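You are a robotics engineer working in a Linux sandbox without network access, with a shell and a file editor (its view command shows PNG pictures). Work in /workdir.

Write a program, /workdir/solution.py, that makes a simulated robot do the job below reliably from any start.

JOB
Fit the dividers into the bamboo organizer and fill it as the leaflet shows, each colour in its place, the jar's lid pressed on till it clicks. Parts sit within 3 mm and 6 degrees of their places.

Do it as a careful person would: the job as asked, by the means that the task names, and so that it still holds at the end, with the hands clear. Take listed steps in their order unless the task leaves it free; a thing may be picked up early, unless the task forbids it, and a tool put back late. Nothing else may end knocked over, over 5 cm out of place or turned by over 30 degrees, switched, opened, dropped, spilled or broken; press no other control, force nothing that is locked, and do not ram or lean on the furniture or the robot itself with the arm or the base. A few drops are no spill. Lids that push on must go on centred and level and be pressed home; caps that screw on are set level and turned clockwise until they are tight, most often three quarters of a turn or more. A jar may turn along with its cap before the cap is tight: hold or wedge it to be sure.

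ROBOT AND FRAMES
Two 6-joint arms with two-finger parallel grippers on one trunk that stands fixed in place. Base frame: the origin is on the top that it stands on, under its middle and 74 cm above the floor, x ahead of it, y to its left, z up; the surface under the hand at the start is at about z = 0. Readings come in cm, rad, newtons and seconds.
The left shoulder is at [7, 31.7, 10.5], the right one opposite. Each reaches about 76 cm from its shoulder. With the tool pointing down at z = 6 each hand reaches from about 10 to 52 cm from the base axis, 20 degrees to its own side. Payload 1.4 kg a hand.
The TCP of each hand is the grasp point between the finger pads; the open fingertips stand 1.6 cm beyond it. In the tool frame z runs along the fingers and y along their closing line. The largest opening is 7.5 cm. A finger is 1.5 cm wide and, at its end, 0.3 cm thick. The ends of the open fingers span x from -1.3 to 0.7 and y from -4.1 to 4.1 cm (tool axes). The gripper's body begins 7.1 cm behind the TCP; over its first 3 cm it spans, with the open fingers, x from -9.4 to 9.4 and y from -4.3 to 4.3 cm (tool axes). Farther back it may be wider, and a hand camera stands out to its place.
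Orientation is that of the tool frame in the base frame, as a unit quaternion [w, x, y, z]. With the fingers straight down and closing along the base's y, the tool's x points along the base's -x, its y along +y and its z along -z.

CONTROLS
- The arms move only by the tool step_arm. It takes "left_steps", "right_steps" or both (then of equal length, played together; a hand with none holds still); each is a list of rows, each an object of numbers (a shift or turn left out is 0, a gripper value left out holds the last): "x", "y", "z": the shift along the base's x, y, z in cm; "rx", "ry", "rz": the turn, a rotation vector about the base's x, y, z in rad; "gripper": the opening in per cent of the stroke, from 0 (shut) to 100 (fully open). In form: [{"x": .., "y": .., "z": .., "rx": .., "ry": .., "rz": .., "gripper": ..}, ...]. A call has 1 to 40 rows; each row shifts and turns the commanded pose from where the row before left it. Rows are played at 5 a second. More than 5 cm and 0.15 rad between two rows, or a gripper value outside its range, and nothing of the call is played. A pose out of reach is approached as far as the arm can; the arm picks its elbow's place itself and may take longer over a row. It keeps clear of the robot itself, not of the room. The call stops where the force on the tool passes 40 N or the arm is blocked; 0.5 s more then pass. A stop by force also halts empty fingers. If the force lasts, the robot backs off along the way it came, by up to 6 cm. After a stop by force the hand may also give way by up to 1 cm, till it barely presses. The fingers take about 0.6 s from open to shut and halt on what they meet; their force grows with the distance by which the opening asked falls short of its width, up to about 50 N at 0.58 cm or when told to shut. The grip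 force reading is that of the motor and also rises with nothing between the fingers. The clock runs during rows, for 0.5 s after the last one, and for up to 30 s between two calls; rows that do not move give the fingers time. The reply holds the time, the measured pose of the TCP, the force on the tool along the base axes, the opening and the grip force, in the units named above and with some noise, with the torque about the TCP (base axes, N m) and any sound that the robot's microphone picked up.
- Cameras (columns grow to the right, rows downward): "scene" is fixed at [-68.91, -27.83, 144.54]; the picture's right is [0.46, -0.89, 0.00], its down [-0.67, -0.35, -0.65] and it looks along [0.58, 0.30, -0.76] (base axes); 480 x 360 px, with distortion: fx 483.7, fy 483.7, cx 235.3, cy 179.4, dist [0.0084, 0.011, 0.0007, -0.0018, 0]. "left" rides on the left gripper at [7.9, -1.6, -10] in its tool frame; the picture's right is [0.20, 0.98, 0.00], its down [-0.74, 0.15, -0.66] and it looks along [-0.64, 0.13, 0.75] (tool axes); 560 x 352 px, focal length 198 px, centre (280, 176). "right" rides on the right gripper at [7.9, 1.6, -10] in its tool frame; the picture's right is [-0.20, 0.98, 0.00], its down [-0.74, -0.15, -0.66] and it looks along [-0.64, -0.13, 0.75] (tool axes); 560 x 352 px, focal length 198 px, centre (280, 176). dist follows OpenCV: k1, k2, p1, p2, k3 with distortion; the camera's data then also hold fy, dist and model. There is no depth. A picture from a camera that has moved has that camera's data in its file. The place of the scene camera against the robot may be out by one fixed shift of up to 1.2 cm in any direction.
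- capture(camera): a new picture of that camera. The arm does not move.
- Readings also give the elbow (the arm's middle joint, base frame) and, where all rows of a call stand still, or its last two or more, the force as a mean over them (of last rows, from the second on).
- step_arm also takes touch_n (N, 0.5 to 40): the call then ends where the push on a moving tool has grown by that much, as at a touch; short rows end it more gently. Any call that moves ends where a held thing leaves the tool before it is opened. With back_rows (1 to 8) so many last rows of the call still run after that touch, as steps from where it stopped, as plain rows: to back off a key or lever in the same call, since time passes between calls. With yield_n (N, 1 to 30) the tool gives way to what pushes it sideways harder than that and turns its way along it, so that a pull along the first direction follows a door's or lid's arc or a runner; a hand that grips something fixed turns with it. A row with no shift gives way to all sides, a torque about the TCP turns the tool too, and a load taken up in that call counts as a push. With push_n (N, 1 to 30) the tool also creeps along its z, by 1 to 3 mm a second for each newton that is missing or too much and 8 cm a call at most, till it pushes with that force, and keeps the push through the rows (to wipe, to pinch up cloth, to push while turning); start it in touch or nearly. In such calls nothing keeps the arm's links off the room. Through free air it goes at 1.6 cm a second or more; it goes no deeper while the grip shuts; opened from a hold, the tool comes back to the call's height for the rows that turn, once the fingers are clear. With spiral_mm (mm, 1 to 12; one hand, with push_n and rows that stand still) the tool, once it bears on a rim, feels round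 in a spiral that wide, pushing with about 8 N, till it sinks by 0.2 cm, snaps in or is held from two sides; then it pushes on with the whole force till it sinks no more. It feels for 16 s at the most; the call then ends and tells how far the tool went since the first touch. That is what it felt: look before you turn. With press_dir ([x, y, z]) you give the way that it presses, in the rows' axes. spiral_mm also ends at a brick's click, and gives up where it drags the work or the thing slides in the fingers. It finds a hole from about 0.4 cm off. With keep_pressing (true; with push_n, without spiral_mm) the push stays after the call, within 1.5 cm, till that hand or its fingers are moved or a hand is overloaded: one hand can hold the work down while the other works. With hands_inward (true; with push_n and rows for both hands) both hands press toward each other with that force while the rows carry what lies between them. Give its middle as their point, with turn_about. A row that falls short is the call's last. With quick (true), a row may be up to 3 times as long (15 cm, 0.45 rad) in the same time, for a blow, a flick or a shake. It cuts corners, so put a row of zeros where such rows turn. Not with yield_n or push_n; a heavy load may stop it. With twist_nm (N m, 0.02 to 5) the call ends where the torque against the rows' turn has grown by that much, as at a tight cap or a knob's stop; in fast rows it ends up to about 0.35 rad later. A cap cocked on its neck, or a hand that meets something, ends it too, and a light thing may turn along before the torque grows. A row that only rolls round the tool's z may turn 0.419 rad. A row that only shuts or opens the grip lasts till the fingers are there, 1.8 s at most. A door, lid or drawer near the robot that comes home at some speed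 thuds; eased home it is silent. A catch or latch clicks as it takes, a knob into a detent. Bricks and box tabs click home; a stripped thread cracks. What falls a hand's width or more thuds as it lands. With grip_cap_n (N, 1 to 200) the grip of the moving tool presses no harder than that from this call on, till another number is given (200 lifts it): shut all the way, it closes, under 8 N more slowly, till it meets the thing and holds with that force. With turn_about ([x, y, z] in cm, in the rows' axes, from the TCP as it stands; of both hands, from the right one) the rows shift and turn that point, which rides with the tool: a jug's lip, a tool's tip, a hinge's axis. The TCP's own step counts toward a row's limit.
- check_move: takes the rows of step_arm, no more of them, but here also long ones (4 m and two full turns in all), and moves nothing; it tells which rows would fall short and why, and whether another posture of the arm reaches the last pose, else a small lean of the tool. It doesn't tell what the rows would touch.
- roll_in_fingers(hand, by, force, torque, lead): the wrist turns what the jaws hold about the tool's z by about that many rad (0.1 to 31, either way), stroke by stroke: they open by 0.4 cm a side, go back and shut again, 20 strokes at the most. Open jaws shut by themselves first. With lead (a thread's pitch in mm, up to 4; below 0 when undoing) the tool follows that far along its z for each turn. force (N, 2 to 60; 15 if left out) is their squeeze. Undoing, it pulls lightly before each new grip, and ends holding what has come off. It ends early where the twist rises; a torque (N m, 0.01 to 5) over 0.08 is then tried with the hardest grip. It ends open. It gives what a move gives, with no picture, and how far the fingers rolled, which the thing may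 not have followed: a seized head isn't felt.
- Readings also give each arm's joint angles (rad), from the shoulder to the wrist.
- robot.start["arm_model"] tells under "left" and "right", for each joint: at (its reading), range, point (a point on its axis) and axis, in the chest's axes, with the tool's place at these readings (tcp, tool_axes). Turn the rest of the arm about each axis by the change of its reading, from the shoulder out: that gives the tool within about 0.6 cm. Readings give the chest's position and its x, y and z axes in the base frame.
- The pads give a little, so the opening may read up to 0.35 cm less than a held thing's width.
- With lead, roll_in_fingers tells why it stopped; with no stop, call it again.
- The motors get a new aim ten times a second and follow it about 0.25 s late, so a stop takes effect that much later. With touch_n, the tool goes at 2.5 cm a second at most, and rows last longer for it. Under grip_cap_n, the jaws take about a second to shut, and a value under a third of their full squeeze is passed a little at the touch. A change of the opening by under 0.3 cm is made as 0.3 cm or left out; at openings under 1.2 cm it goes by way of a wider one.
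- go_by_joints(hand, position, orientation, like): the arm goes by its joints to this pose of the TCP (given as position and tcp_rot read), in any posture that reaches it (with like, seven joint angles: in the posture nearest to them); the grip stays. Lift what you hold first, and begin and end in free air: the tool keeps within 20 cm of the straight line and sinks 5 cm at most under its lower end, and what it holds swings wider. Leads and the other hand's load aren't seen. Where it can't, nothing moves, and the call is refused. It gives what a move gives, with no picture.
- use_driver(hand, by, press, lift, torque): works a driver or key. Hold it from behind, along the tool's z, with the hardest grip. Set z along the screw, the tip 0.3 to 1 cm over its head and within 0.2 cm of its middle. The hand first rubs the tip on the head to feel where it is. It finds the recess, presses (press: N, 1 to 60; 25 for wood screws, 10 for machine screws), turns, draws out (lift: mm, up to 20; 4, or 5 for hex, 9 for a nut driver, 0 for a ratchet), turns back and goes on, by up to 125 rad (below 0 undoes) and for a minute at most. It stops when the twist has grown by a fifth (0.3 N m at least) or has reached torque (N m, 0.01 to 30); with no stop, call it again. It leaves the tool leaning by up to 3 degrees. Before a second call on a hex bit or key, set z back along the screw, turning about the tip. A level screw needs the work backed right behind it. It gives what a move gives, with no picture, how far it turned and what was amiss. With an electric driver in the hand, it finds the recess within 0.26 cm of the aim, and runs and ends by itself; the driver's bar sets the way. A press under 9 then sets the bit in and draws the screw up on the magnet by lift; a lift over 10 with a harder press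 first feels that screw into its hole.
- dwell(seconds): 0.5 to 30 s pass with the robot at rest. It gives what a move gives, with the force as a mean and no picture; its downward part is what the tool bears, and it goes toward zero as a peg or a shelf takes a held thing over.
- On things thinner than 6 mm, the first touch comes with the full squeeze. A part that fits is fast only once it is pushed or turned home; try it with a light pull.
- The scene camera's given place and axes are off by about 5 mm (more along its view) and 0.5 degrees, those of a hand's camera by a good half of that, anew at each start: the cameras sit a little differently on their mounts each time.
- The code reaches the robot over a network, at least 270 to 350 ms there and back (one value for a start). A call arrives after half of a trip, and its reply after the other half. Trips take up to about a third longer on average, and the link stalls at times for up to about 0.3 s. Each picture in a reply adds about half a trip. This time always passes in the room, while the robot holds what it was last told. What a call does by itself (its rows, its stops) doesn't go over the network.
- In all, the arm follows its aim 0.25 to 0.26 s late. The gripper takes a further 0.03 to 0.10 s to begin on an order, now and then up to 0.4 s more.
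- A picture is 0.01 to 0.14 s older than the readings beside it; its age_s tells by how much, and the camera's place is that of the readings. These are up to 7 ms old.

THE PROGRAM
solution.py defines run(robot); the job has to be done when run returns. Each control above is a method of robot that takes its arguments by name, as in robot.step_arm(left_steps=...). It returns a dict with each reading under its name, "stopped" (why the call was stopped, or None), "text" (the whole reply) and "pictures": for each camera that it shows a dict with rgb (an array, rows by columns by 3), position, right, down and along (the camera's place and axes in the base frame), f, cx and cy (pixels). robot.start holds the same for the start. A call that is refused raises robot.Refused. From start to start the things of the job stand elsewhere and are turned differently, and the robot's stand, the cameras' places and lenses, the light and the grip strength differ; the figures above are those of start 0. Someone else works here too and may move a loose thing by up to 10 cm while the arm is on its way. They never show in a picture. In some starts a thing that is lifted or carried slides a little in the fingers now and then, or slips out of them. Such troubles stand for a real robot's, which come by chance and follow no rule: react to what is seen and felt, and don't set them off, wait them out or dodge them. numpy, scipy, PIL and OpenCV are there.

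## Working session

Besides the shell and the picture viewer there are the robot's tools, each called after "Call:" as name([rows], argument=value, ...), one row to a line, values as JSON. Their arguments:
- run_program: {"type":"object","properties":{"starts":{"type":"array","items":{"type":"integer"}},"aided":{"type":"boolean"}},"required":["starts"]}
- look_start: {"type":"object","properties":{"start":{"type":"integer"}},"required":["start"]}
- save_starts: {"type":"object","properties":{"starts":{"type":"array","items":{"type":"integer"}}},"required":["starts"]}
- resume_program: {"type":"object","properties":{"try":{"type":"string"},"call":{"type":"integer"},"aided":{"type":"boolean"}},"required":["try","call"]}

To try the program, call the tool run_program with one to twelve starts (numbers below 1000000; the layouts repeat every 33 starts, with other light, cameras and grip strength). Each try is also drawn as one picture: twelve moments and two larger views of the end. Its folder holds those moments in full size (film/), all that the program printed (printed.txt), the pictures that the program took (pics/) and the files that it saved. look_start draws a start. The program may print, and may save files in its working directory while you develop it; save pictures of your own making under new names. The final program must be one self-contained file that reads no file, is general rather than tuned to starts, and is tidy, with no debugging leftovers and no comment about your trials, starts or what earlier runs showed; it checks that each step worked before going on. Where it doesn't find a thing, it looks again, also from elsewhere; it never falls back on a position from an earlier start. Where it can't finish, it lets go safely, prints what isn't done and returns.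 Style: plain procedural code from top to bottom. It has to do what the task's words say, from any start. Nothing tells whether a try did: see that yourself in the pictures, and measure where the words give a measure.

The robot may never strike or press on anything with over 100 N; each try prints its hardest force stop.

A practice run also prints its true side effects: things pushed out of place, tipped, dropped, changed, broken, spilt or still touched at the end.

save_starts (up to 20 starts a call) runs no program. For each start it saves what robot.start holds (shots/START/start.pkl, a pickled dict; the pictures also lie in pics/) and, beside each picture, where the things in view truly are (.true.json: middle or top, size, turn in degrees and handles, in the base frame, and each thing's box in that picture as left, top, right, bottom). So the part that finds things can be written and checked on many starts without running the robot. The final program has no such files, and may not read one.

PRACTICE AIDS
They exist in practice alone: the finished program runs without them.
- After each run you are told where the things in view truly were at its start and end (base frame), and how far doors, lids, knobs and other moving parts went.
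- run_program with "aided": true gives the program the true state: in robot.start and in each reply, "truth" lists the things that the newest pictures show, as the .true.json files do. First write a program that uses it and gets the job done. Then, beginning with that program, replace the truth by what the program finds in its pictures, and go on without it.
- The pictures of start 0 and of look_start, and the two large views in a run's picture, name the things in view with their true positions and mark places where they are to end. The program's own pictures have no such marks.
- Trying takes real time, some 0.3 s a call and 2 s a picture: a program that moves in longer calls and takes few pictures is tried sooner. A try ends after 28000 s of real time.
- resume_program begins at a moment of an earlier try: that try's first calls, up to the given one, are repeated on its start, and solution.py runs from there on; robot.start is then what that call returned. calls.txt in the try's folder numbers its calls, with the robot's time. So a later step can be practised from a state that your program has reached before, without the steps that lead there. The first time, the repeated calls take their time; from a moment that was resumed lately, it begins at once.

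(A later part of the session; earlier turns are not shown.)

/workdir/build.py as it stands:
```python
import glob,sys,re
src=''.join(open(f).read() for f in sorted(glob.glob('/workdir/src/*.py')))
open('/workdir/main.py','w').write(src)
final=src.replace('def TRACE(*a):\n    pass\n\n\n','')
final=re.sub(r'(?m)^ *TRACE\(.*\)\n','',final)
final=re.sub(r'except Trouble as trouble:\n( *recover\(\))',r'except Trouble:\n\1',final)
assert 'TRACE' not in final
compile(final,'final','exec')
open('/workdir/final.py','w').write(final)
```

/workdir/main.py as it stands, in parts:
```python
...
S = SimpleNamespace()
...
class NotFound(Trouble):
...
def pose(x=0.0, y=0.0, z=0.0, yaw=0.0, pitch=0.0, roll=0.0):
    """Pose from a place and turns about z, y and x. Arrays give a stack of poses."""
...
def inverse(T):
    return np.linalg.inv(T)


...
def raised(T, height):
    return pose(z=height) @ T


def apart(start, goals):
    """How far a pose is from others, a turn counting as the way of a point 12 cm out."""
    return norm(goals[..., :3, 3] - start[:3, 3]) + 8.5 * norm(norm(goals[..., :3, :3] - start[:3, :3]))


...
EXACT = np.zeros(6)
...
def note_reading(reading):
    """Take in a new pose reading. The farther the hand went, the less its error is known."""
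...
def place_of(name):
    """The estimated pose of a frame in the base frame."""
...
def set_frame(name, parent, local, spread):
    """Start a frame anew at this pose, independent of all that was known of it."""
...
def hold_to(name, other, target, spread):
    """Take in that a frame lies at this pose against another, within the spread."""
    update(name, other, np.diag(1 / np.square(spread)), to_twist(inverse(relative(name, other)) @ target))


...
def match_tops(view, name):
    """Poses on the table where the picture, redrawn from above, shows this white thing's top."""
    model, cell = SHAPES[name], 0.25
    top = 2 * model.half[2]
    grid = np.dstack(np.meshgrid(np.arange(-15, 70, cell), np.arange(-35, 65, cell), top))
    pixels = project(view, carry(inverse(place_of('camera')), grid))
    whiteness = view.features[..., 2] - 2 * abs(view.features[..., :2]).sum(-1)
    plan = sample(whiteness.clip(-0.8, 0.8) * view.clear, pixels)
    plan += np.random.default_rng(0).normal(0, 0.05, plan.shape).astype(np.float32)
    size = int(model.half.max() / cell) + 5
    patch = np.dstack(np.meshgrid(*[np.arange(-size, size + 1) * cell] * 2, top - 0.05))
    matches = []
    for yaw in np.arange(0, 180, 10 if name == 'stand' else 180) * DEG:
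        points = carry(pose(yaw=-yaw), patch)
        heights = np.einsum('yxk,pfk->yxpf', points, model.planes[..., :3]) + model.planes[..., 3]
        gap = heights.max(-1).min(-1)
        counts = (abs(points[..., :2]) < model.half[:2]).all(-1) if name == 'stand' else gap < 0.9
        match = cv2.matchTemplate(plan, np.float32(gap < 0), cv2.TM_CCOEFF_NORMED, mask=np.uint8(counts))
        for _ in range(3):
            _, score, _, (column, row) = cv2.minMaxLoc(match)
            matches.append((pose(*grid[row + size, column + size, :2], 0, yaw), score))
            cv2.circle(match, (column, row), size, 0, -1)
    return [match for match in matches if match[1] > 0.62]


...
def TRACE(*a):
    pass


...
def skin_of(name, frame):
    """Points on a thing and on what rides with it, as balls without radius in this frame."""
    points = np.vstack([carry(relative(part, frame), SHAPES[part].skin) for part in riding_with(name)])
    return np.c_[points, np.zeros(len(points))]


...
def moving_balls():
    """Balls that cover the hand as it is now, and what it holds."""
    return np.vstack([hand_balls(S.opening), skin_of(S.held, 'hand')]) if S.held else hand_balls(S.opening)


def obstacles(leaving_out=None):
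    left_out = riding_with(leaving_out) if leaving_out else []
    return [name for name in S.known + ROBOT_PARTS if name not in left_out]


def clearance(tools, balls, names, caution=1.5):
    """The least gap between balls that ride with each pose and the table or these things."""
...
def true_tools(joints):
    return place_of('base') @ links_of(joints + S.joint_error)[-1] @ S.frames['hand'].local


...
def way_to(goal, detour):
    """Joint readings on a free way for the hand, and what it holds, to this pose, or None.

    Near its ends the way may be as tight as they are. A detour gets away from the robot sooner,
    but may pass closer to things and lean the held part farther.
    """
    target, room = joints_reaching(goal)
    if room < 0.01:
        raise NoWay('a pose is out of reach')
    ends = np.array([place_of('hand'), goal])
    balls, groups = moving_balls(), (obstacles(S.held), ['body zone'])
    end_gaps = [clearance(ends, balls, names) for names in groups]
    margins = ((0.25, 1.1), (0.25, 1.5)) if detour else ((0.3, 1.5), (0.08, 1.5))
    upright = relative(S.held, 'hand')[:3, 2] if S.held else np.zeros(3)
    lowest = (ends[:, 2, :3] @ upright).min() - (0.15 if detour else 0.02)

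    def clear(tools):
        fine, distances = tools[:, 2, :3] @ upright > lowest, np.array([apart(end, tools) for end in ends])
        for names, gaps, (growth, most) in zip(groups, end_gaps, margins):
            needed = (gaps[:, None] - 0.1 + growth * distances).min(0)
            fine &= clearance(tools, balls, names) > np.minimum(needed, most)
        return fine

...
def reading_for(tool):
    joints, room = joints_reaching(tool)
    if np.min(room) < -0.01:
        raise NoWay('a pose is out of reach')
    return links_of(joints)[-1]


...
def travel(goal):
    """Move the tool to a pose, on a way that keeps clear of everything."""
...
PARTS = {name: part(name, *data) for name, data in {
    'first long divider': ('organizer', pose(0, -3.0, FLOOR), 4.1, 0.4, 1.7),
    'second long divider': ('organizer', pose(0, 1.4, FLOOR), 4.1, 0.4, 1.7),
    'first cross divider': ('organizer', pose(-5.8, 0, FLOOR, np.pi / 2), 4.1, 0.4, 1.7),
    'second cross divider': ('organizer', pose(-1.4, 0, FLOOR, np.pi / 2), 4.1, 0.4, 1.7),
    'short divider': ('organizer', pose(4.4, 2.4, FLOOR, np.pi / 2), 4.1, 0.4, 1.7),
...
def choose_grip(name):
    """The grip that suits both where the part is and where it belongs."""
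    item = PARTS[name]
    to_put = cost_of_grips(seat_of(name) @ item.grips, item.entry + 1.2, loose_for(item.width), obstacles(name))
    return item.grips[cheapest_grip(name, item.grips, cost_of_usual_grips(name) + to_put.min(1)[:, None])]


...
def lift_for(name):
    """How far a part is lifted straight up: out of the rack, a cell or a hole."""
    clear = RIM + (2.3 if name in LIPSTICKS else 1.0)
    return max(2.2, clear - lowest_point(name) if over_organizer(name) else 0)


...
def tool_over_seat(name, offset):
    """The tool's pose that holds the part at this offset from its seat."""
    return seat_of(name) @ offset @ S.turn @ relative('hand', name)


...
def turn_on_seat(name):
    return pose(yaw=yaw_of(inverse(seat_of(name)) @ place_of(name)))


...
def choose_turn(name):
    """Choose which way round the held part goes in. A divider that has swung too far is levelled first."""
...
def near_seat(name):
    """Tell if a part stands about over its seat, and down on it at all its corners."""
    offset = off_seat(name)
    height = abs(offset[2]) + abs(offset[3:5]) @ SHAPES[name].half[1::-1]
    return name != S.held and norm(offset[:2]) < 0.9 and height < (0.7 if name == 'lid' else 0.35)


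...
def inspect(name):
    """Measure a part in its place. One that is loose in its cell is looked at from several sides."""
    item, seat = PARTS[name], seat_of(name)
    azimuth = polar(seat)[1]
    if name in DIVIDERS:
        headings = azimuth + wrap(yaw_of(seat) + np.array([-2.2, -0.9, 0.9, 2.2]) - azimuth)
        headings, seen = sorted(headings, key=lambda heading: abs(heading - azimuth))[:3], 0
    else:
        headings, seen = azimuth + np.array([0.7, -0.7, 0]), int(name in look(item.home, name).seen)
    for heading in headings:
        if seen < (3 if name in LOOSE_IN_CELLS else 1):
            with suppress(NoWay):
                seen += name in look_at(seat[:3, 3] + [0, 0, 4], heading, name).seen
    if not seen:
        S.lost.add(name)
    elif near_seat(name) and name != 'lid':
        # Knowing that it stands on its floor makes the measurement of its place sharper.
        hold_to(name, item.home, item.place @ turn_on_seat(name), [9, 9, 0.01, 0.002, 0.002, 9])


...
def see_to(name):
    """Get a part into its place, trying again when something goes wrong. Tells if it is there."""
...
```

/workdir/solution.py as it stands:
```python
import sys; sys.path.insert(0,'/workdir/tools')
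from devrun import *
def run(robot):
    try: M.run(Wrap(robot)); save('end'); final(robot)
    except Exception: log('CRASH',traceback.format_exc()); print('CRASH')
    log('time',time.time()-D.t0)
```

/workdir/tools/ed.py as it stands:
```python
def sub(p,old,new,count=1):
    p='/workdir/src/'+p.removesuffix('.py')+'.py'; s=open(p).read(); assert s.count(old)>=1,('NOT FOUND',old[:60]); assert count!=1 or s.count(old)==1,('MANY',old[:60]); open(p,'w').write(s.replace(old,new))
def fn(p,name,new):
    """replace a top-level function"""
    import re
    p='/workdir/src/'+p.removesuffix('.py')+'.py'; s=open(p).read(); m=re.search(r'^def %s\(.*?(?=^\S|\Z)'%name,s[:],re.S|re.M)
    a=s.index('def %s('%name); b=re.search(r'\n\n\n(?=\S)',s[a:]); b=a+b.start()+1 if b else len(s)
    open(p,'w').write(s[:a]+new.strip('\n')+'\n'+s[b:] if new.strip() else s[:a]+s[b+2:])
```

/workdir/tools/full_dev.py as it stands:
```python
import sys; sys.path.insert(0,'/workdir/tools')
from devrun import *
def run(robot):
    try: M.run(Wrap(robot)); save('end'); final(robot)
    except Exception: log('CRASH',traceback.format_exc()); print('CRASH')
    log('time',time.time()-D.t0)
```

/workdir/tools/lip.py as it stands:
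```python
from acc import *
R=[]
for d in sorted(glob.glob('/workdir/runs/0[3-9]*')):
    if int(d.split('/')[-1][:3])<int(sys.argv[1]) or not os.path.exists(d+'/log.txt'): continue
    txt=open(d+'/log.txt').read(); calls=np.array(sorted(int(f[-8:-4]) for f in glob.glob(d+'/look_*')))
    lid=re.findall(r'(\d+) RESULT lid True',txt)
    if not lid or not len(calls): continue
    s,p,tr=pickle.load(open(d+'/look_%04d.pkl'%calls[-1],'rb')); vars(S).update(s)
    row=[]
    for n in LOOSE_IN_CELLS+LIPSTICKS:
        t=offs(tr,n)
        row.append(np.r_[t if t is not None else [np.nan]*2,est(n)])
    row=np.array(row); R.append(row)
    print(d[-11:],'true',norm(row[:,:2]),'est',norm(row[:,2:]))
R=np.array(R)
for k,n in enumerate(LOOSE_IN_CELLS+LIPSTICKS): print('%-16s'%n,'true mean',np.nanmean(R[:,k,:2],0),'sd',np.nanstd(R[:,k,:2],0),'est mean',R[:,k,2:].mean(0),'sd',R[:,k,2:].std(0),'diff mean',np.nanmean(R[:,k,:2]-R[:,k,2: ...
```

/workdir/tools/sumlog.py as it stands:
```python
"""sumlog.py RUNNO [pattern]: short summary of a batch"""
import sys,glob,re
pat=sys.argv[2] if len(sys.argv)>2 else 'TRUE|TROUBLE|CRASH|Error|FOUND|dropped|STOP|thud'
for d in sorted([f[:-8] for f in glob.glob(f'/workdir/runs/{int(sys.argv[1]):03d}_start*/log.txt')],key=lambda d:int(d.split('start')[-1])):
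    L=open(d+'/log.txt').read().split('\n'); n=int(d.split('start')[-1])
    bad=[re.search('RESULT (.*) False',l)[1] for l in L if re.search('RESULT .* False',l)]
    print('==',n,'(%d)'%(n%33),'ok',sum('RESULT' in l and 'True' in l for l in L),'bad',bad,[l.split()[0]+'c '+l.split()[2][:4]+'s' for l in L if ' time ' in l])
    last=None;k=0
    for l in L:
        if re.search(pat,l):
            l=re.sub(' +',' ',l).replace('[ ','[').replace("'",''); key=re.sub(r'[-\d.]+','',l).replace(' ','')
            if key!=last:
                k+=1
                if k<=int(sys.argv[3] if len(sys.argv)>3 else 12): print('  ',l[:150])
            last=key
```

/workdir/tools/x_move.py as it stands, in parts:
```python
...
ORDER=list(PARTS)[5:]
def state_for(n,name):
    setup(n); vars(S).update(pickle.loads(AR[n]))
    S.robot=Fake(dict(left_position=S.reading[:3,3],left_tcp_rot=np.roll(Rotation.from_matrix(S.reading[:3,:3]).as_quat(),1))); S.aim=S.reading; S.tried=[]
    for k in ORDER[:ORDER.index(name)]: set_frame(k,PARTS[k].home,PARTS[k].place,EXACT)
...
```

View /workdir/v/a.png

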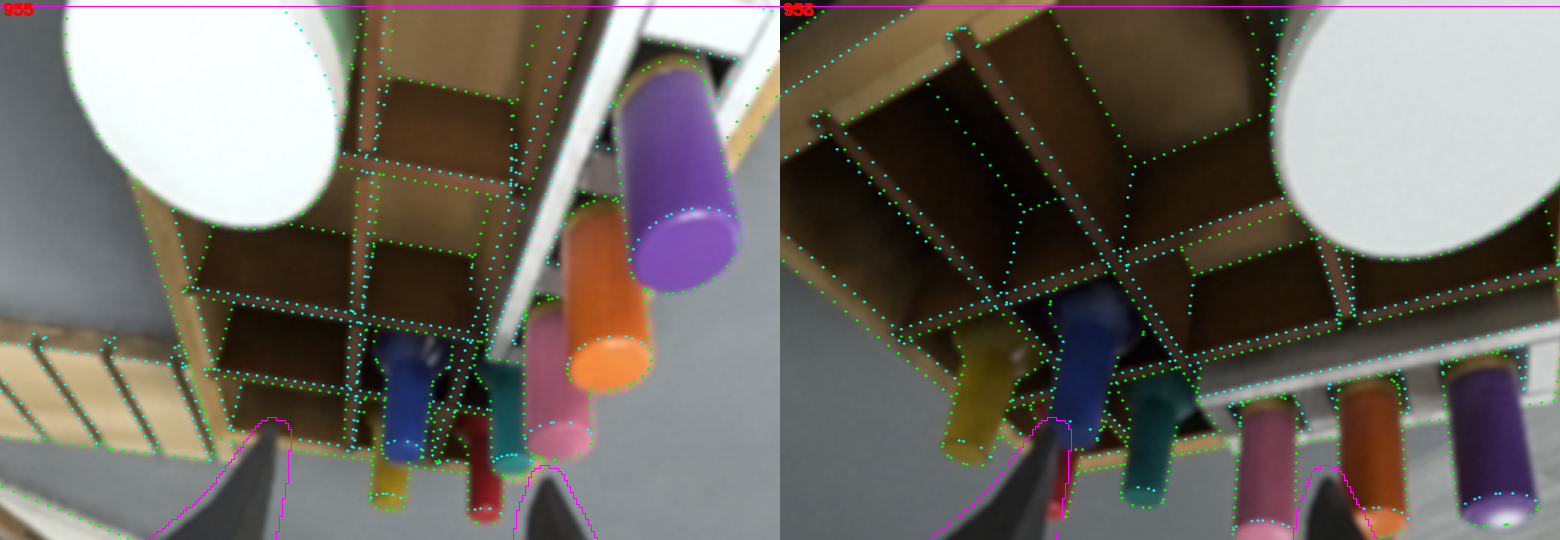

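```bash
cd /workdir; python3 - <<'E'
import sys; sys.path.insert(0,'tools')
from ed import *
sub('z_run','''    elif near_seat(name) and name != 'lid':
        # Knowing that it stands on its floor makes the measurement of its place sharper.
        hold_to(name, item.home, item.place @ turn_on_seat(name), [9, 9, 0.01, 0.002, 0.002, 9])''',
'''    elif near_seat(name) and (name != 'lid' or S.snapped):
        # Knowing that it is down on its seat makes the measurements sharper. A snapped lid has no play either.
        slack = 0.02 if name == 'lid' else 9
        hold_to(name, item.home, item.place @ turn_on_seat(name), [slack, slack, 0.01, 0.002, 0.002, 9])''')
sub('z_run','''        for _ in range(3):
            while to_do and see_to(to_do[0]):
                TRACE('snap', to_do[0], True, None)
                to_do.pop(0)
            if to_do:
                break''','''        for checks_left in (2, 1, 0):
            while to_do and see_to(to_do[0]):
                TRACE('snap', to_do[0], True, None)
                to_do.pop(0)
            if to_do or not checks_left:
                break''')
E
python3 build.py; cp tools/full_dev.py solution.py; grep -E "SITS|RESULT" runs/046_start107/log.txt | tail -52 | cut -c1-100
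```

```text
 696 SITS blue polish [ 0.04 -0.05 -0.    0.01  0.   -0.  ] 
 696 RESULT blue polish True
 750 SITS stand [ 0.19 -0.17 -0.01  0.01  0.05  0.15] 
 750 SITS stand [ 0.19 -0.17 -0.01  0.01  0.05  0.15] 
 783 SITS stand [ 0.1   0.03 -0.01 -0.01  0.03 -0.14] 
 783 RESULT stand True
 825 SITS pink lipstick [ 0.04  0.06 -0.   -0.    0.   -0.  ] 
 825 SITS pink lipstick [ 0.04  0.06 -0.   -0.    0.   -0.  ] 
 857 SITS pink lipstick [-0.08 -0.11 -0.    0.01 -0.   -0.  ] 
 857 RESULT pink lipstick True
 901 SITS orange lipstick [-0.04 -0.07 -0.    0.   -0.   -0.  ] 
 901 SITS orange lipstick [-0.04 -0.07 -0.    0.   -0.   -0.  ] 
 902 SITS orange lipstick [-0.03 -0.06 -0.    0.   -0.    0.  ] 
 902 SITS orange lipstick [-0.03 -0.06 -0.    0.   -0.    0.  ] 
 903 SITS orange lipstick [-0.02 -0.05 -0.    0.   -0.   -0.  ] 
 903 SITS orange lipstick [-0.02 -0.05 -0.    0.   -0.   -0.  ] 
 904 SITS orange lipstick [-0.01 -0.05 -0.    0.   -0.   -0.  ] 
 904 RESULT orange lipstick True
 950 SITS purple lipstick [-0.13 -0.09 -0.    0.   -0.01  0.  ] 
 950 RESULT purple lipstick True
 957 SITS stand [ 0.18  0.01  0.   -0.12  0.09 -0.36] 
 957 SITS stand [ 0.18  0.01  0.   -0.12  0.09 -0.36] 
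 964 SITS stand [ 0.18  0.02  0.   -0.09  0.07 -0.36] 
 964 SITS stand [ 0.18  0.02  0.   -0.09  0.07 -0.36] 
 971 SITS stand [ 0.19  0.02  0.   -0.08  0.06 -0.35] 
 971 RESULT stand True
 972 SITS pink lipstick [-0.09 -0.09 -0.    0.   -0.   -0.  ] 
 972 RESULT pink lipstick True
 973 SITS orange lipstick [-0.   -0.05 -0.    0.   -0.    0.  ] 
 973 SITS orange lipstick [-0.   -0.05 -0.    0.   -0.    0.  ] 
1001 SITS orange lipstick [-0.09 -0.06 -0.    0.   -0.    0.  ] 
1001 RESULT orange lipstick True
1002 SITS purple lipstick [-0.12 -0.07 -0.    0.   -0.   -0.  ] 
1002 RESULT purple lipstick True
1058 SITS jar [ 0.12 -0.13 -0.   -0.03  0.06 -0.  ] 
1058 SITS jar [ 0.12 -0.13 -0.   -0.03  0.06 -0.  ] 
1094 SITS jar [-0.08 -0.06  0.01 -0.1   0.01 -0.  ] 
1094 RESULT jar True
1146 SITS lid [ 0.08  0.03  0.16 -0.16  0.55 -0.  ] 
1146 RESULT lid True
1153 SITS jar [ 0.07 -0.12  0.   -0.06 -0.   -0.  ] 
1153 RESULT jar True
1159 SITS red polish [ 0.06  0.1  -0.   -0.01 -0.    0.  ] 
1159 SITS teal polish [ 0.14  0.08 -0.   -0.01 -0.   -0.  ] 
1159 SITS yellow polish [ 0.14  0.04 -0.    0.02  0.02 -0.  ] 
1159 SITS blue polish [ 0.04 -0.03  0.    0.01  0.01 -0.  ] 
1159 SITS stand [ 0.18 -0.01  0.   -0.09  0.09 -0.38] 
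1159 SITS pink lipstick [-0.09 -0.09 -0.    0.   -0.   -0.  ] 
1159 SITS orange lipstick [-0.09 -0.07  0.    0.    0.01  0.  ] 
1159 SITS purple lipstick [-0.11 -0.07  0.    0.01 -0.   -0.  ] 
1159 SITS jar [ 0.07 -0.13  0.   -0.07 -0.01 -0.  ] 
1159 SITS lid [-0.   -0.03  0.03 -0.86  0.25 -0.  ] 
```

Call:
run_program(starts=[105,106,108,110,111,112], aided=true)

```text
start 105: the program ran to its end; ended at 1399 s after 917 calls; force stops 0; side effects: none; picture: runs/047_start105/film.png
truly, at the start (base frame, cm): bamboo organizer middle [43.9, 21.1, 2.3], turned -140.0 degrees; long divider middle [64.7, 35.1, 2.5], turned -146.0 degrees; long divider middle [62.8, 37.9, 2.5], turned -146.0 degrees; cross divider middle [60.9, 40.7, 2.5], turned -146.0 degrees; cross divider middle [59.0, 43.6, 2.5], turned -146.0 degrees; short divider middle [57.1, 46.4, 2.5], turned -146.0 degrees; red nail polish middle [21.9, 30.2, 4.0], turned -173.0 degrees; teal nail polish middle [21.1, 16.8, 4.0], turned -158.0 degrees; yellow nail polish middle [8.5, 14.1, 4.0], turned -100.0 degrees; blue nail polish middle [4.0, 10.0, 4.0], turned -141.0 degrees; lipstick stand middle [27.9, 4.5, 2.7], turned -140.0 degrees; pink lipstick middle [29.9, 14.0, 3.6], turned -135.0 degrees; orange lipstick middle [37.6, 5.1, 3.6], turned -131.0 degrees; purple lipstick middle [25.1, 8.8, 3.6], turned -125.0 degrees; cotton swab jar middle [15.4, -2.3, 3.5], turned -146.0 degrees; jar lid middle [17.7, 7.7, 0.7], turned -128.0 degrees
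truly, at the end (base frame, cm): bamboo organizer middle [40.3, 21.8, 2.3], turned 154.0 degrees; long divider middle [39.7, 20.6, 2.5], turned 154.0 degrees; long divider middle [41.6, 24.5, 2.5], turned 154.0 degrees; cross divider middle [41.6, 21.2, 2.5], turned -116.0 degrees; cross divider middle [45.6, 19.3, 2.5], turned -116.0 degrees; short divider middle [35.3, 21.6, 2.5], turned -116.0 degrees; red nail polish middle [49.7, 22.9, 4.5], turned 163.0 degrees; teal nail polish middle [45.8, 24.9, 4.5], turned -163.0 degrees; yellow nail polish middle [47.9, 19.0, 4.5], turned -76.0 degrees; blue nail polish middle [44.0, 20.9, 4.5], turned -139.0 degrees; lipstick stand middle [38.6, 28.4, 3.2], turned 154.0 degrees; pink lipstick middle [41.6, 27.0, 6.9], turned -100.0 degrees; orange lipstick middle [38.5, 28.4, 6.9], turned -114.0 degrees; purple lipstick middle [35.5, 29.9, 6.9], turned -78.0 degrees; cotton swab jar middle [31.8, 21.0, 4.0], turned -139.0 degrees; jar lid middle [31.8, 21.0, 7.4], turned -100.0 degrees
All parts are in place.

start 106: the program ran to its end; ended at 1352 s after 910 calls; force stops 0; side effects: none; picture: runs/047_start106/film.png
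truly, at the start (base frame, cm): bamboo organizer middle [37.3, 25.1, 2.3], turned -144.0 degrees; long divider middle [59.5, 42.5, 2.5], turned -140.0 degrees; long divider middle [57.3, 45.1, 2.5], turned -140.0 degrees; cross divider middle [55.1, 47.7, 2.5], turned -140.0 degrees; cross divider middle [52.9, 50.3, 2.5], turned -140.0 degrees; short divider middle [50.7, 52.9, 2.5], turned -140.0 degrees; red nail polish middle [19.3, 20.3, 4.0], turned -110.0 degrees; teal nail polish middle [19.9, 11.9, 4.0], turned -154.0 degrees; yellow nail polish middle [15.1, 6.4, 4.0], turned -155.0 degrees; blue nail polish middle [11.7, -7.1, 4.0], turned -107.0 degrees; lipstick stand middle [34.2, 1.2, 2.7], turned -138.0 degrees; pink lipstick middle [30.1, 10.7, 3.6], turned -143.0 degrees; orange lipstick middle [16.1, 15.1, 3.6], turned -140.0 degrees; purple lipstick middle [19.0, 1.4, 3.6], turned -113.0 degrees; cotton swab jar middle [26.6, 3.3, 3.5], turned -127.0 degrees; jar lid middle [23.5, -7.0, 0.7], turned -116.0 degrees
truly, at the end (base frame, cm): bamboo organizer middle [37.6, 25.1, 2.3], turned 159.0 degrees; long divider middle [37.1, 23.8, 2.5], turned 159.0 degrees; long divider middle [38.7, 27.9, 2.5], turned 159.0 degrees; cross divider middle [39.0, 24.7, 2.5], turned -111.0 degrees; cross divider middle [43.1, 23.0, 2.5], turned -111.0 degrees; short divider middle [32.7, 24.5, 2.5], turned -111.0 degrees; red nail polish middle [46.9, 27.2, 4.5], turned -112.0 degrees; teal nail polish middle [42.8, 28.8, 4.5], turned -149.0 degrees; yellow nail polish middle [45.4, 23.1, 4.5], turned -113.0 degrees; blue nail polish middle [41.4, 24.6, 4.5], turned -60.0 degrees; lipstick stand middle [35.4, 31.6, 3.2], turned 159.0 degrees; pink lipstick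 middle [38.6, 30.4, 6.9], turned -144.0 degrees; orange lipstick middle [35.4, 31.6, 6.9], turned -123.0 degrees; purple lipstick middle [32.3, 32.8, 6.9], turned -98.0 degrees; cotton swab jar middle [29.1, 23.7, 4.0], turned -129.0 degrees; jar lid middle [29.1, 23.7, 7.4], turned -106.0 degrees
All parts are in place.

start 108: the program ran to its end; ended at 1634 s after 1075 calls; force stops 0; side effects: none; picture: runs/047_start108/film.png
truly, at the start (base frame, cm): bamboo organizer middle [39.3, 23.9, 2.3], turned -139.0 degrees; long divider middle [61.1, 37.4, 2.5], turned -114.0 degrees; long divider middle [58.0, 38.8, 2.5], turned -114.0 degrees; cross divider middle [54.9, 40.2, 2.5], turned -114.0 degrees; cross divider middle [51.8, 41.6, 2.5], turned -114.0 degrees; short divider middle [48.7, 43.0, 2.5], turned -114.0 degrees; red nail polish middle [23.7, 29.4, 4.0], turned -125.0 degrees; teal nail polish middle [17.9, 18.0, 4.0], turned -123.0 degrees; yellow nail polish middle [6.2, 15.4, 4.0], turned -135.0 degrees; blue nail polish middle [16.4, 10.1, 4.0], turned -118.0 degrees; lipstick stand middle [29.9, 4.8, 2.7], turned -154.0 degrees; pink lipstick middle [23.0, 13.2, 3.6], turned -125.0 degrees; orange lipstick middle [24.6, 8.7, 3.6], turned -133.0 degrees; purple lipstick middle [13.8, 15.1, 3.6], turned -152.0 degrees; cotton swab jar middle [15.5, -2.6, 3.5], turned -158.0 degrees; jar lid middle [35.2, -10.9, 0.7], turned -101.0 degrees
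truly, at the end (base frame, cm): bamboo organizer middle [33.6, 22.0, 2.3], turned 141.0 degrees; long divider middle [32.7, 20.9, 2.5], turned 141.0 degrees; long divider middle [35.5, 24.3, 2.5], turned 141.0 degrees; cross divider middle [34.7, 21.0, 2.5], turned -129.0 degrees; cross divider middle [38.1, 18.3, 2.5], turned -129.0 degrees; short divider middle [28.7, 22.9, 2.5], turned -129.0 degrees; red nail polish middle [43.1, 21.0, 4.5], turned -131.0 degrees; teal nail polish middle [39.6, 23.7, 4.5], turned -127.0 degrees; yellow nail polish middle [40.4, 17.7, 4.5], turned -116.0 degrees; blue nail polish middle [36.9, 20.4, 4.5], turned -100.0 degrees; lipstick stand middle [33.5, 28.8, 3.2], turned 141.0 degrees; pink lipstick middle [36.2, 26.7, 6.9], turned -115.0 degrees; orange lipstick middle [33.6, 28.8, 6.9], turned -103.0 degrees; purple lipstick middle [30.9, 30.9, 6.9], turned -161.0 degrees; cotton swab jar middle [25.3, 23.2, 4.0], turned -143.0 degrees; jar lid middle [25.3, 23.2, 7.4], turned -92.0 degrees
All parts are in place.

start 110: the program ran to its end; ended at 1267 s after 825 calls; force stops 0; side effects: none; picture: runs/047_start110/film.png
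truly, at the start (base frame, cm): bamboo organizer middle [40.4, 22.6, 2.3], turned -150.0 degrees; long divider middle [54.3, 42.1, 2.5], turned -162.0 degrees; long divider middle [53.2, 45.4, 2.5], turned -162.0 degrees; cross divider middle [52.1, 48.6, 2.5], turned -162.0 degrees; cross divider middle [51.1, 51.8, 2.5], turned -162.0 degrees; short divider middle [50.0, 55.0, 2.5], turned -162.0 degrees; red nail polish middle [24.6, 28.6, 4.0], turned -106.0 degrees; teal nail polish middle [12.2, 20.3, 4.0], turned -124.0 degrees; yellow nail polish middle [19.0, 14.3, 4.0], turned -120.0 degrees; blue nail polish middle [9.5, 9.2, 4.0], turned -108.0 degrees; lipstick stand middle [29.9, 2.4, 2.7], turned -142.0 degrees; pink lipstick middle [25.7, 12.9, 3.6], turned -119.0 degrees; orange lipstick middle [22.0, 8.8, 3.6], turned -134.0 degrees; purple lipstick middle [26.8, 6.4, 3.6], turned -139.0 degrees; cotton swab jar middle [14.9, -1.8, 3.5], turned -134.0 degrees; jar lid middle [35.5, -4.4, 0.7], turned -111.0 degrees
truly, at the end (base frame, cm): bamboo organizer middle [38.5, 22.7, 2.3], turned 161.0 degrees; long divider middle [38.1, 21.3, 2.5], turned 161.0 degrees; long divider middle [39.5, 25.5, 2.5], turned 161.0 degrees; cross divider middle [39.8, 22.2, 2.5], turned -109.0 degrees; cross divider middle [44.0, 20.8, 2.5], turned -109.0 degrees; short divider middle [33.6, 21.8, 2.5], turned -109.0 degrees; red nail polish middle [47.7, 25.1, 4.5], turned -106.0 degrees; teal nail polish middle [43.7, 26.6, 4.5], turned -119.0 degrees; yellow nail polish middle [46.4, 20.9, 4.5], turned -113.0 degrees; blue nail polish middle [42.2, 22.2, 4.5], turned -72.0 degrees; lipstick stand middle [36.1, 29.0, 3.2], turned 161.0 degrees; pink lipstick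 middle [39.4, 27.9, 6.9], turned -114.0 degrees; orange lipstick middle [36.1, 29.0, 6.9], turned -110.0 degrees; purple lipstick middle [32.9, 30.2, 6.9], turned -121.0 degrees; cotton swab jar middle [30.2, 20.9, 4.0], turned -106.0 degrees; jar lid middle [30.2, 20.9, 7.4], turned -115.0 degrees
All parts are in place.

start 111: the program ran to its end; ended at 1395 s after 953 calls; force stops 0; side effects: none; picture: runs/047_start111/film.png
truly, at the start (base frame, cm): bamboo organizer middle [39.3, 27.3, 2.3], turned -138.0 degrees; long divider middle [64.0, 40.9, 2.5], turned -138.0 degrees; long divider middle [61.7, 43.4, 2.5], turned -138.0 degrees; cross divider middle [59.4, 45.9, 2.5], turned -138.0 degrees; cross divider middle [57.1, 48.4, 2.5], turned -138.0 degrees; short divider middle [54.8, 50.9, 2.5], turned -138.0 degrees; red nail polish middle [18.4, 24.7, 4.0], turned -110.0 degrees; teal nail polish middle [23.1, 19.6, 4.0], turned -131.0 degrees; yellow nail polish middle [13.0, 22.1, 4.0], turned -137.0 degrees; blue nail polish middle [11.4, 4.0, 4.0], turned -100.0 degrees; lipstick stand middle [29.0, 4.1, 2.7], turned -137.0 degrees; pink lipstick middle [28.1, 14.1, 3.6], turned -138.0 degrees; orange lipstick middle [20.0, 12.2, 3.6], turned -123.0 degrees; purple lipstick middle [21.3, 5.4, 3.6], turned -148.0 degrees; cotton swab jar middle [17.5, -1.6, 3.5], turned -132.0 degrees; jar lid middle [24.5, -10.1, 0.7], turned -142.0 degrees
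truly, at the end (base frame, cm): bamboo organizer middle [38.0, 27.0, 2.3], turned 160.0 degrees; long divider middle [37.5, 25.7, 2.5], turned 160.0 degrees; long divider middle [39.0, 29.8, 2.5], turned 160.0 degrees; cross divider middle [39.3, 26.5, 2.5], turned -109.0 degrees; cross divider middle [43.5, 25.1, 2.5], turned -109.0 degrees; short divider middle [33.1, 26.3, 2.5], turned -109.0 degrees; red nail polish middle [47.2, 29.2, 4.5], turned -2.0 degrees; teal nail polish middle [43.1, 30.8, 4.5], turned -135.0 degrees; yellow nail polish middle [46.0, 25.1, 4.5], turned 105.0 degrees; blue nail polish middle [41.7, 26.6, 4.5], turned -65.0 degrees; lipstick stand middle [35.6, 33.4, 3.2], turned 160.0 degrees; pink lipstick middle [38.9, 32.3, 6.9], turned -122.0 degrees; orange lipstick middle [35.7, 33.4, 6.9], turned -91.0 degrees; purple lipstick middle [32.5, 34.6, 6.9], turned -109.0 degrees; cotton swab jar middle [29.7, 25.3, 4.0], turned -121.0 degrees; jar lid middle [29.7, 25.3, 7.4], turned -131.0 degrees
All parts are in place.

start 112: the program ran to its end; ended at 1484 s after 944 calls; force stops 0; side effects: none; picture: runs/047_start112/film.png
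truly, at the start (base frame, cm): bamboo organizer middle [37.5, 24.9, 2.3], turned -145.0 degrees; long divider middle [71.5, 32.5, 2.5], turned -101.0 degrees; long divider middle [68.2, 33.1, 2.5], turned -101.0 degrees; cross divider middle [64.8, 33.7, 2.5], turned -101.0 degrees; cross divider middle [61.5, 34.4, 2.5], turned -101.0 degrees; short divider middle [58.2, 35.0, 2.5], turned -101.0 degrees; red nail polish middle [24.8, 35.0, 4.0], turned -145.0 degrees; teal nail polish middle [16.2, 21.3, 4.0], turned -124.0 degrees; yellow nail polish middle [9.3, 10.2, 4.0], turned -147.0 degrees; blue nail polish middle [16.7, 9.2, 4.0], turned -152.0 degrees; lipstick stand middle [29.3, 4.0, 2.7], turned -130.0 degrees; pink lipstick middle [29.4, 11.0, 3.6], turned -137.0 degrees; orange lipstick middle [34.8, 2.2, 3.6], turned -123.0 degrees; purple lipstick middle [12.2, 14.8, 3.6], turned -100.0 degrees; cotton swab jar middle [13.3, -3.1, 3.5], turned -120.0 degrees; jar lid middle [23.4, -10.3, 0.7], turned -129.0 degrees
truly, at the end (base frame, cm): bamboo organizer middle [36.3, 23.2, 2.3], turned 151.0 degrees; long divider middle [35.6, 22.1, 2.5], turned 151.0 degrees; long divider middle [37.8, 25.9, 2.5], turned 151.0 degrees; cross divider middle [37.6, 22.6, 2.5], turned -119.0 degrees; cross divider middle [41.5, 20.5, 2.5], turned -119.0 degrees; short divider middle [31.3, 23.2, 2.5], turned -118.0 degrees; red nail polish middle [45.7, 24.1, 4.5], turned -144.0 degrees; teal nail polish middle [42.0, 26.2, 4.5], turned -160.0 degrees; yellow nail polish middle [43.7, 20.1, 4.5], turned -116.0 degrees; blue nail polish middle [39.8, 22.2, 4.5], turned -130.0 degrees; lipstick stand middle [35.0, 29.8, 3.2], turned -29.0 degrees; pink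 lipstick middle [37.9, 28.2, 6.9], turned -131.0 degrees; orange lipstick middle [35.0, 29.8, 6.9], turned -127.0 degrees; purple lipstick middle [32.1, 31.4, 6.9], turned -104.0 degrees; jar lid middle [27.9, 22.9, 7.4], turned -119.0 degrees; cactus middle [29.3, -44.9, 8.1], turned -135.0 degrees
All parts are in place.
```

```bash
cd /workdir; python3 tools/sumlog.py 047 'TRUE|TROUBLE|CRASH|Error|FOUND|dropped|STOP|thud|caught|FINAL|replan' 40; cd tools; python3 lip.py 47 | head -6
```

```text
== 105 (6) ok 20 bad [] ['916c 1164s']
    27 FOUND rack [61.04 40.35 -0. ] -> [60.97 40.31 -0. ]
    51 TRUE moved bamboo organizer [43.9 21.1 2.3] -> [40.5 21.7 2.3] tilt 0
    129 caught first long divider [-0.01 -0.23 3.35 -0.01 -0.08 -0.01] None
    754 TRUE inhand purple lipstick [-0.47 0.07 -0.2 ] tilt 6 (4) op 1.88
    916 FINAL
== 106 (7) ok 20 bad [] ['909c 1117s']
    909 FINAL
== 108 (9) ok 20 bad [] ['1074c 1342s']
    53 TRUE moved bamboo organizer [39.3 23.9 2.3] -> [37.1 25.1 2.3] tilt 0
    123 TRUE inhand first long divider [-0.37 -0.76 -0.55] tilt 0 (-0) op 0.29
    175 TRUE moved bamboo organizer [37.4 25.1 2.3] -> [33.6 22.4 2.3] tilt 0
    175 TRUE inhand second long divider [-0.09 -0.57 -1.83] tilt 2 (-1) op 0.28
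    175 FOUND organizer [37.84 26.03 -0.01] -> [33.91 23.3 -0. ]
    175 TROUBLE second long divider the second long divider or its place has moved at [put_in, goes_in, line_up]
    178 TRUE inhand second long divider [-0.31 -0.81 -2.05] tilt 3 (0) op 0.28
    276 TRUE inhand second cross divider [-0.65 -0.95 0.41] tilt 8 (0) op 0.32
    423 STOP stopped in row 9 (left hand): the held thing left the tool; the commanded pose is now the measured one
    423 TROUBLE teal polish the arm stopped: stopped in row 9 (left hand): the held thing left the tool; the commanded pose is now the measured one at [p
    424 dropped teal polish [21.4 18.49 11.96] None
    428 TRUE moved teal nail polish [17.9 18. 6.1] -> [20. 17.1 4. ] tilt 0
    720 STOP stopped in row 8 (left hand): the held thing left the tool; the commanded pose is now the measured one
    720 TROUBLE orange lipstick the arm stopped: stopped in row 8 (left hand): the held thing left the tool; the commanded pose is now the measured one a
    721 dropped orange lipstick [28.54 14.8 12.34] None
    725 TRUE moved orange lipstick [24.7 8.7 5.6] -> [31.1 8.8 1. ] tilt 90
   1074 FINAL
== 110 (11) ok 20 bad [] ['824c 988.s']
    27 FOUND organizer [59.08 -0.37 -0. ] -> [40.79 23.13 -0. ]
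    55 TRUE moved bamboo organizer [40.4 22.6 2.3] -> [38.2 23. 2.3] tilt 0
    399 TRUE inhand teal polish [-0.06 0.21 -1.09] tilt 1 (1) op 1.58
    824 FINAL
== 111 (12) ok 20 bad [] ['952c 1174s']
    51 TRUE moved bamboo organizer [39.3 27.3 2.3] -> [38.2 27.4 2.3] tilt 0
    952 FINAL yel:0.23/0.0/0
== 112 (13) ok 20 bad [] ['943c 1144s']
    52 TRUE moved bamboo organizer [37.5 24.9 2.3] -> [36.2 23.3 2.3] tilt 0
    878 TRUE moved jar lid [23.4 -10.3 0.7] -> [17.7 -2.9 0.7] tilt 0
    878 TROUBLE lid the lid is not where it was at [pick_up, grasp, reach_for]
    883 FOUND lid [23.29 -9.97 -0. ] -> [17.69 -2.47 0. ]
    943 FINAL red:0.26/0.0/0 tea:0.20/0.0/0 jar:?
47_start105 true [0.1  0.02 0.06 0.12 0.02 0.05 0.12 0.12 0.07] est [0.15 0.03 0.08 0.06 0.12 0.05 0.14 0.16 0.07]
47_start106 true [0.12 0.14 0.13 0.16 0.08 0.14 0.11 0.08 0.13] est [0.12 0.08 0.06 0.06 0.02 0.17 0.03 0.06 0.14]
47_start108 true [0.01 0.1  0.14 0.04 0.05 0.14 0.11 0.15 0.1 ] est [0.12 0.19 0.17 0.08 0.05 0.15 0.07 0.15 0.12]
47_start110 true [0.1  0.19 0.09 0.09 0.08 0.04 0.16 0.08 0.09] est [0.09 0.11 0.05 0.08 0.04 0.05 0.1  0.1  0.15]
47_start111 true [0.11 0.16 0.23 0.09 0.04 0.09 0.09 0.06 0.07] est [0.13 0.12 0.12 0.06 0.08 0.09 0.1  0.06 0.03]
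47_start112 true [0.26 0.2  0.08 0.06 0.09 0.12 0.06 0.09 0.16] est [0.18 0.08 0.02 0.12 0.12 0.06 0.12 0.14 0.15]
```

```bash
cd /workdir; awk '$1>100 && $1<215' runs/047_start108/log.txt | cut -c1-170 | grep -v " start "; ls runs/047_start108/look_01[0-9]* | sed 's/.*look_//' | tr '\n' ' '; sed -n '166,180p' runs/047_start108/calls.txt; cd tools; python3 see.py 047_start108 171 175 178 181 k=1 n=2 crop=0,0,560,300
```

```text
 104 way rack 5.998991416882428 r49 az15 h36 -> r49 az15 h31
 107 flip [346.46 272.32]
 107 RESULT arranged None
 107 SNAP arranged
 108 grip first long divider cost 1.7 [ 0.38 -0.    3.8 ] tilt 24
 121 closed first long divider 0.32 51.1
 123 TRUE inhand first long divider [-0.37 -0.76 -0.55] tilt 0 (-0) op 0.29
 133 over first long divider [ 0.59  0.07  5.11  0.08 -4.1  -0.04] None
 143 started first long divider [-0.02  0.03  2.59 -0.18 -0.51 -0.7 ] [1.61 1.42 0.02]
 144 lower first long divider [2.01 2.   0.  ] [ 0.8 -0.5 -0.3]
 145 lower first long divider [1.46 1.52 0.  ] [ 1.2 -0.7 -0.3]
 146 lower first long divider [0.91 0.91 0.  ] [1.6 0.1 0.5]
 147 lower first long divider [0.36 0.53 0.  ] [ 0.3 -0.8  0.4]
 148 lower first long divider [-0.19 -0.01  0.  ] [-0.8  0.   1.8]
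 153 SITS first long divider [-0.03 -0.02 -0.   -0.02  0.    0.1 ] 
 153 RESULT first long divider True
 153 SNAP first_long_divider
 154 grip second long divider cost 5.3 [ 4.66 -0.    3.77] tilt 32
 169 closed second long divider 0.34 50.6
 175 TRUE moved bamboo organizer [37.4 25.1  2.3] -> [33.6 22.4  2.3] tilt 0
 175 TRUE inhand second long divider [-0.09 -0.57 -1.83] tilt 2 (-1) op 0.28
 175 FOUND organizer [37.84 26.03 -0.01] -> [33.91 23.3  -0.  ]
 175 weak second long divider 0.26 len 114
 175 TROUBLE second long divider the second long divider or its place has moved at ['put_in', 'goes_in', 'line_up']
 178 TRUE inhand second long divider [-0.31 -0.81 -2.05] tilt 3 (0) op 0.28
 178 weak second long divider 0.12 len 129
 182 TRUE inhand second long divider [-0.53 -0.97 -2.05] tilt 7 (6) op 0.28
 186 TRUE inhand second long divider [-0.46 -0.66 -0.51] tilt 4 (4) op 0.28
 189 TRUE inhand second long divider [-0.59 -0.63 -0.41] tilt 7 (3) op 0.28
 191 TRUE inhand second long divider [-0.59 -0.68 -0.38] tilt 7 (3) op 0.28
 193 over second long divider [ 0.62  0.02  5.11  0.06 -3.92  0.26] None
 203 TRUE inhand second long divider [-0.48 -0.58 -0.4 ] tilt 3 (2) op 0.28
 203 started second long divider [-0.15  0.08  2.51  0.11 -0.96 -0.21] [1.76 1.42 0.15]
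 204 lower second long divider [1.93 2.01 0.  ] [ 1.5 -1.   0.3]
 205 lower second long divider [1.38 1.48 0.  ] [ 0.1 -0.7  0.4]
 206 lower second long divider [0.83 0.96 0.  ] [ 0.1 -1.3  0.3]
 207 lower second long divider [0.28 0.47 0.  ] [ 0.5 -0.5  1.3]
 208 lower second long divider [-0.27  0.12  0.  ] [-3.   0.9 12.7]
 213 SITS second long divider [-0.09 -0.02  0.   -0.04  0.   -0.05] 
 213 RESULT second long divider True
 213 SNAP second_long_divider
 214 grip first cross divider cost 2.0 [-0.31 -0.    3.8 ] tilt 16
0104.pkl 0107.pkl 0112.pkl 0115.pkl 0116.pkl 0118.pkl 0123.pkl 0127.pkl 0130.pkl 0132.pkl 0143.pkl 0153.pkl 0158.pkl 0161.pkl 0163.pkl 0165.pkl 0171.pkl 0175.pkl 0178.pkl 0182.pkl 0186.pkl 0189.pkl 0191.pkl 166 260.3 s step_arm
167 261.4 s step_arm
168 262.4 s step_arm
169 264.4 s step_arm
170 266.3 s step_arm
171 266.6 s capture
172 267.5 s check_move
173 276.4 s step_arm
174 278.4 s step_arm
175 278.7 s capture
176 281.1 s step_arm
177 283.3 s step_arm
178 283.7 s capture
179 284.6 s check_move
180 293.4 s step_arm
171 seen ['organizer', 'rack', 'second long divider'] lost set()
175 seen ['organizer', 'rack', 'stand'] lost {'second long divider'}
178 seen ['organizer', 'rack', 'stand'] lost {'second long divider'}
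181 seen ['organizer', 'rack', 'stand'] lost {'second long divider'}
```

View /workdir/v/a.png

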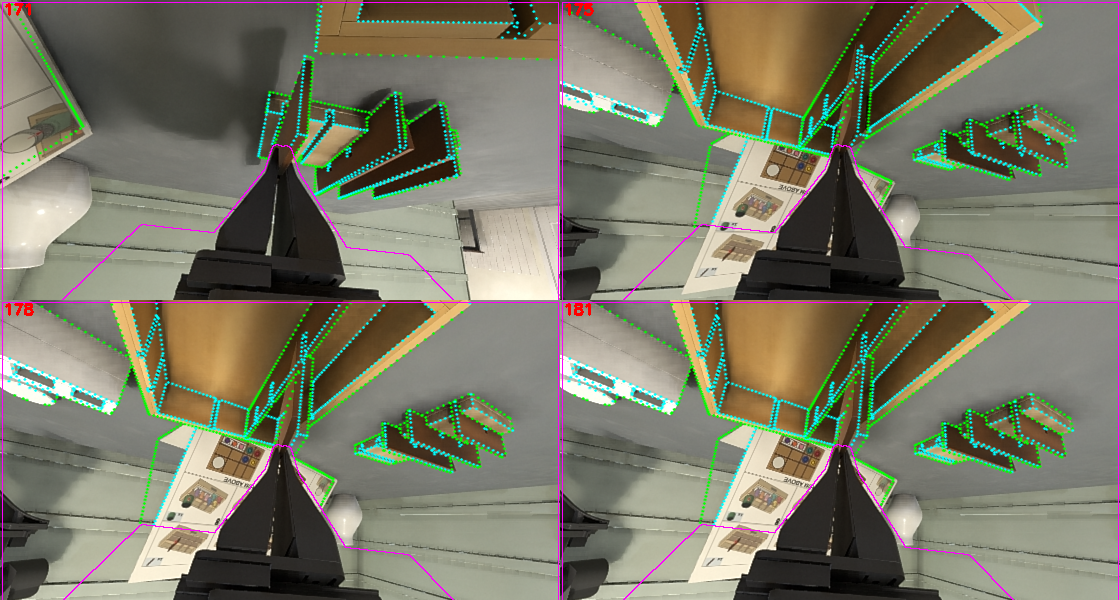

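```bash
cd /workdir; export OMP_NUM_THREADS=1 OPENBLAS_NUM_THREADS=1; cp -r src /tmp/src_047; cat > tools/x_carry.py <<'E'
"""offline: carry every loose part from its place to over its seat; report stage, time, and the gap if it sagged 1.5"""
from x_move import *
M.TRACE=lambda *a:None
real=M.way_to; st=[]
def wt(goal,detour):
    w=real(goal,detour); st.append((detour,w)); return w
M.way_to=wt
R=[]
for n in range(int(sys.argv[1]),33,int(sys.argv[2])):
    for name in ORDER:
        state_for(n,name)
        try:
            g=choose_grip(name); T=raised(place_of(name)@g,lift_for(name))
            rd=reading_for(T); note_reading(rd); S.robot.T=rd; S.aim=rd; S.robot.op=S.opening=S.width=PARTS[name].width
            S.held=name; S.grip=g; set_frame(name,'hand',inverse(g),EXACT); choose_turn(name); st.clear(); t0=time.time()
            goal=tool_over_seat(name,pose(z=PARTS[name].entry+1.2)); travel(goal); dt=time.time()-t0
            w=st[-1][1]; tools=true_tools(np.vstack([np.linspace(a,b,15) for a,b in zip(w,w[1:])])); far=apart(goal,tools)>2.5
            gap=clearance(raised(tools[far],-1.5),skin_of(name,'hand'),obstacles(name)).min()
            R.append((len(st),dt,gap,tools[:,2,3].max(),len(w)))
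        except Trouble as e: print(n,name,repr(e))
R=np.array(R); print('stages',np.bincount(R[:,0].astype(int)),'time',R[:,1].mean(),R[:,1].max(),'sag gap pct',np.percentile(R[:,2],[0,5,25,50]),'share<0.2',(R[:,2]<.2).mean(),'states',R[:,4].mean())
E
cd tools; python3 x_carry.py 0 2; cd ..; python3 - <<'E'
import sys; sys.path.insert(0,'tools')
from ed import *
sub('f_ways','''    Near its ends the way may be as tight as they are. A detour gets away from the robot sooner,
    but may pass closer to things and lean the held part farther.
''','''    Near its ends the way may be as tight as they are. A detour gets away from the robot sooner,
    but may pass closer to things, lean the held part farther and leave it less room to slide down.
''')
sub('f_ways','''    balls, groups = moving_balls(), (obstacles(S.held), ['body zone'])
    end_gaps = [clearance(ends, balls, names) for names in groups]
    margins = ((0.25, 1.1), (0.25, 1.5)) if detour else ((0.3, 1.5), (0.08, 1.5))
''','''    # A rule keeps some balls from some things, by a gap that grows away from the ends up to a limit.
    rules = [(moving_balls(), obstacles(S.held), *((0.25, 1.1) if detour else (0.3, 1.5))),
             (moving_balls(), ['body zone'], 0.25 if detour else 0.08, 1.5)]
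    if S.held and not detour:
        rules.append((skin_of(S.held, 'hand') - 1.5 * np.r_[ends[0, 2, :3], 0], obstacles(S.held), 0.3, 0.7))
    end_gaps = [clearance(ends, balls, names) for balls, names, _, _ in rules]
''')
sub('f_ways','''        for names, gaps, (growth, most) in zip(groups, end_gaps, margins):''','''        for (balls, names, growth, most), gaps in zip(rules, end_gaps):''')
E
python3 build.py; cd tools; python3 x_carry.py 0 2
```

```text
stages [  0 170] time 0.41688001576591943 2.8079633712768555 sag gap pct [-0.08  0.23  0.42  0.55] share<0.2 0.041176470588235294 states 3.2588235294117647
stages [  0 170] time 0.6726484438952278 3.8458027839660645 sag gap pct [-0.08  0.68  0.7   0.7 ] share<0.2 0.0058823529411764705 states 3.5764705882352943
```

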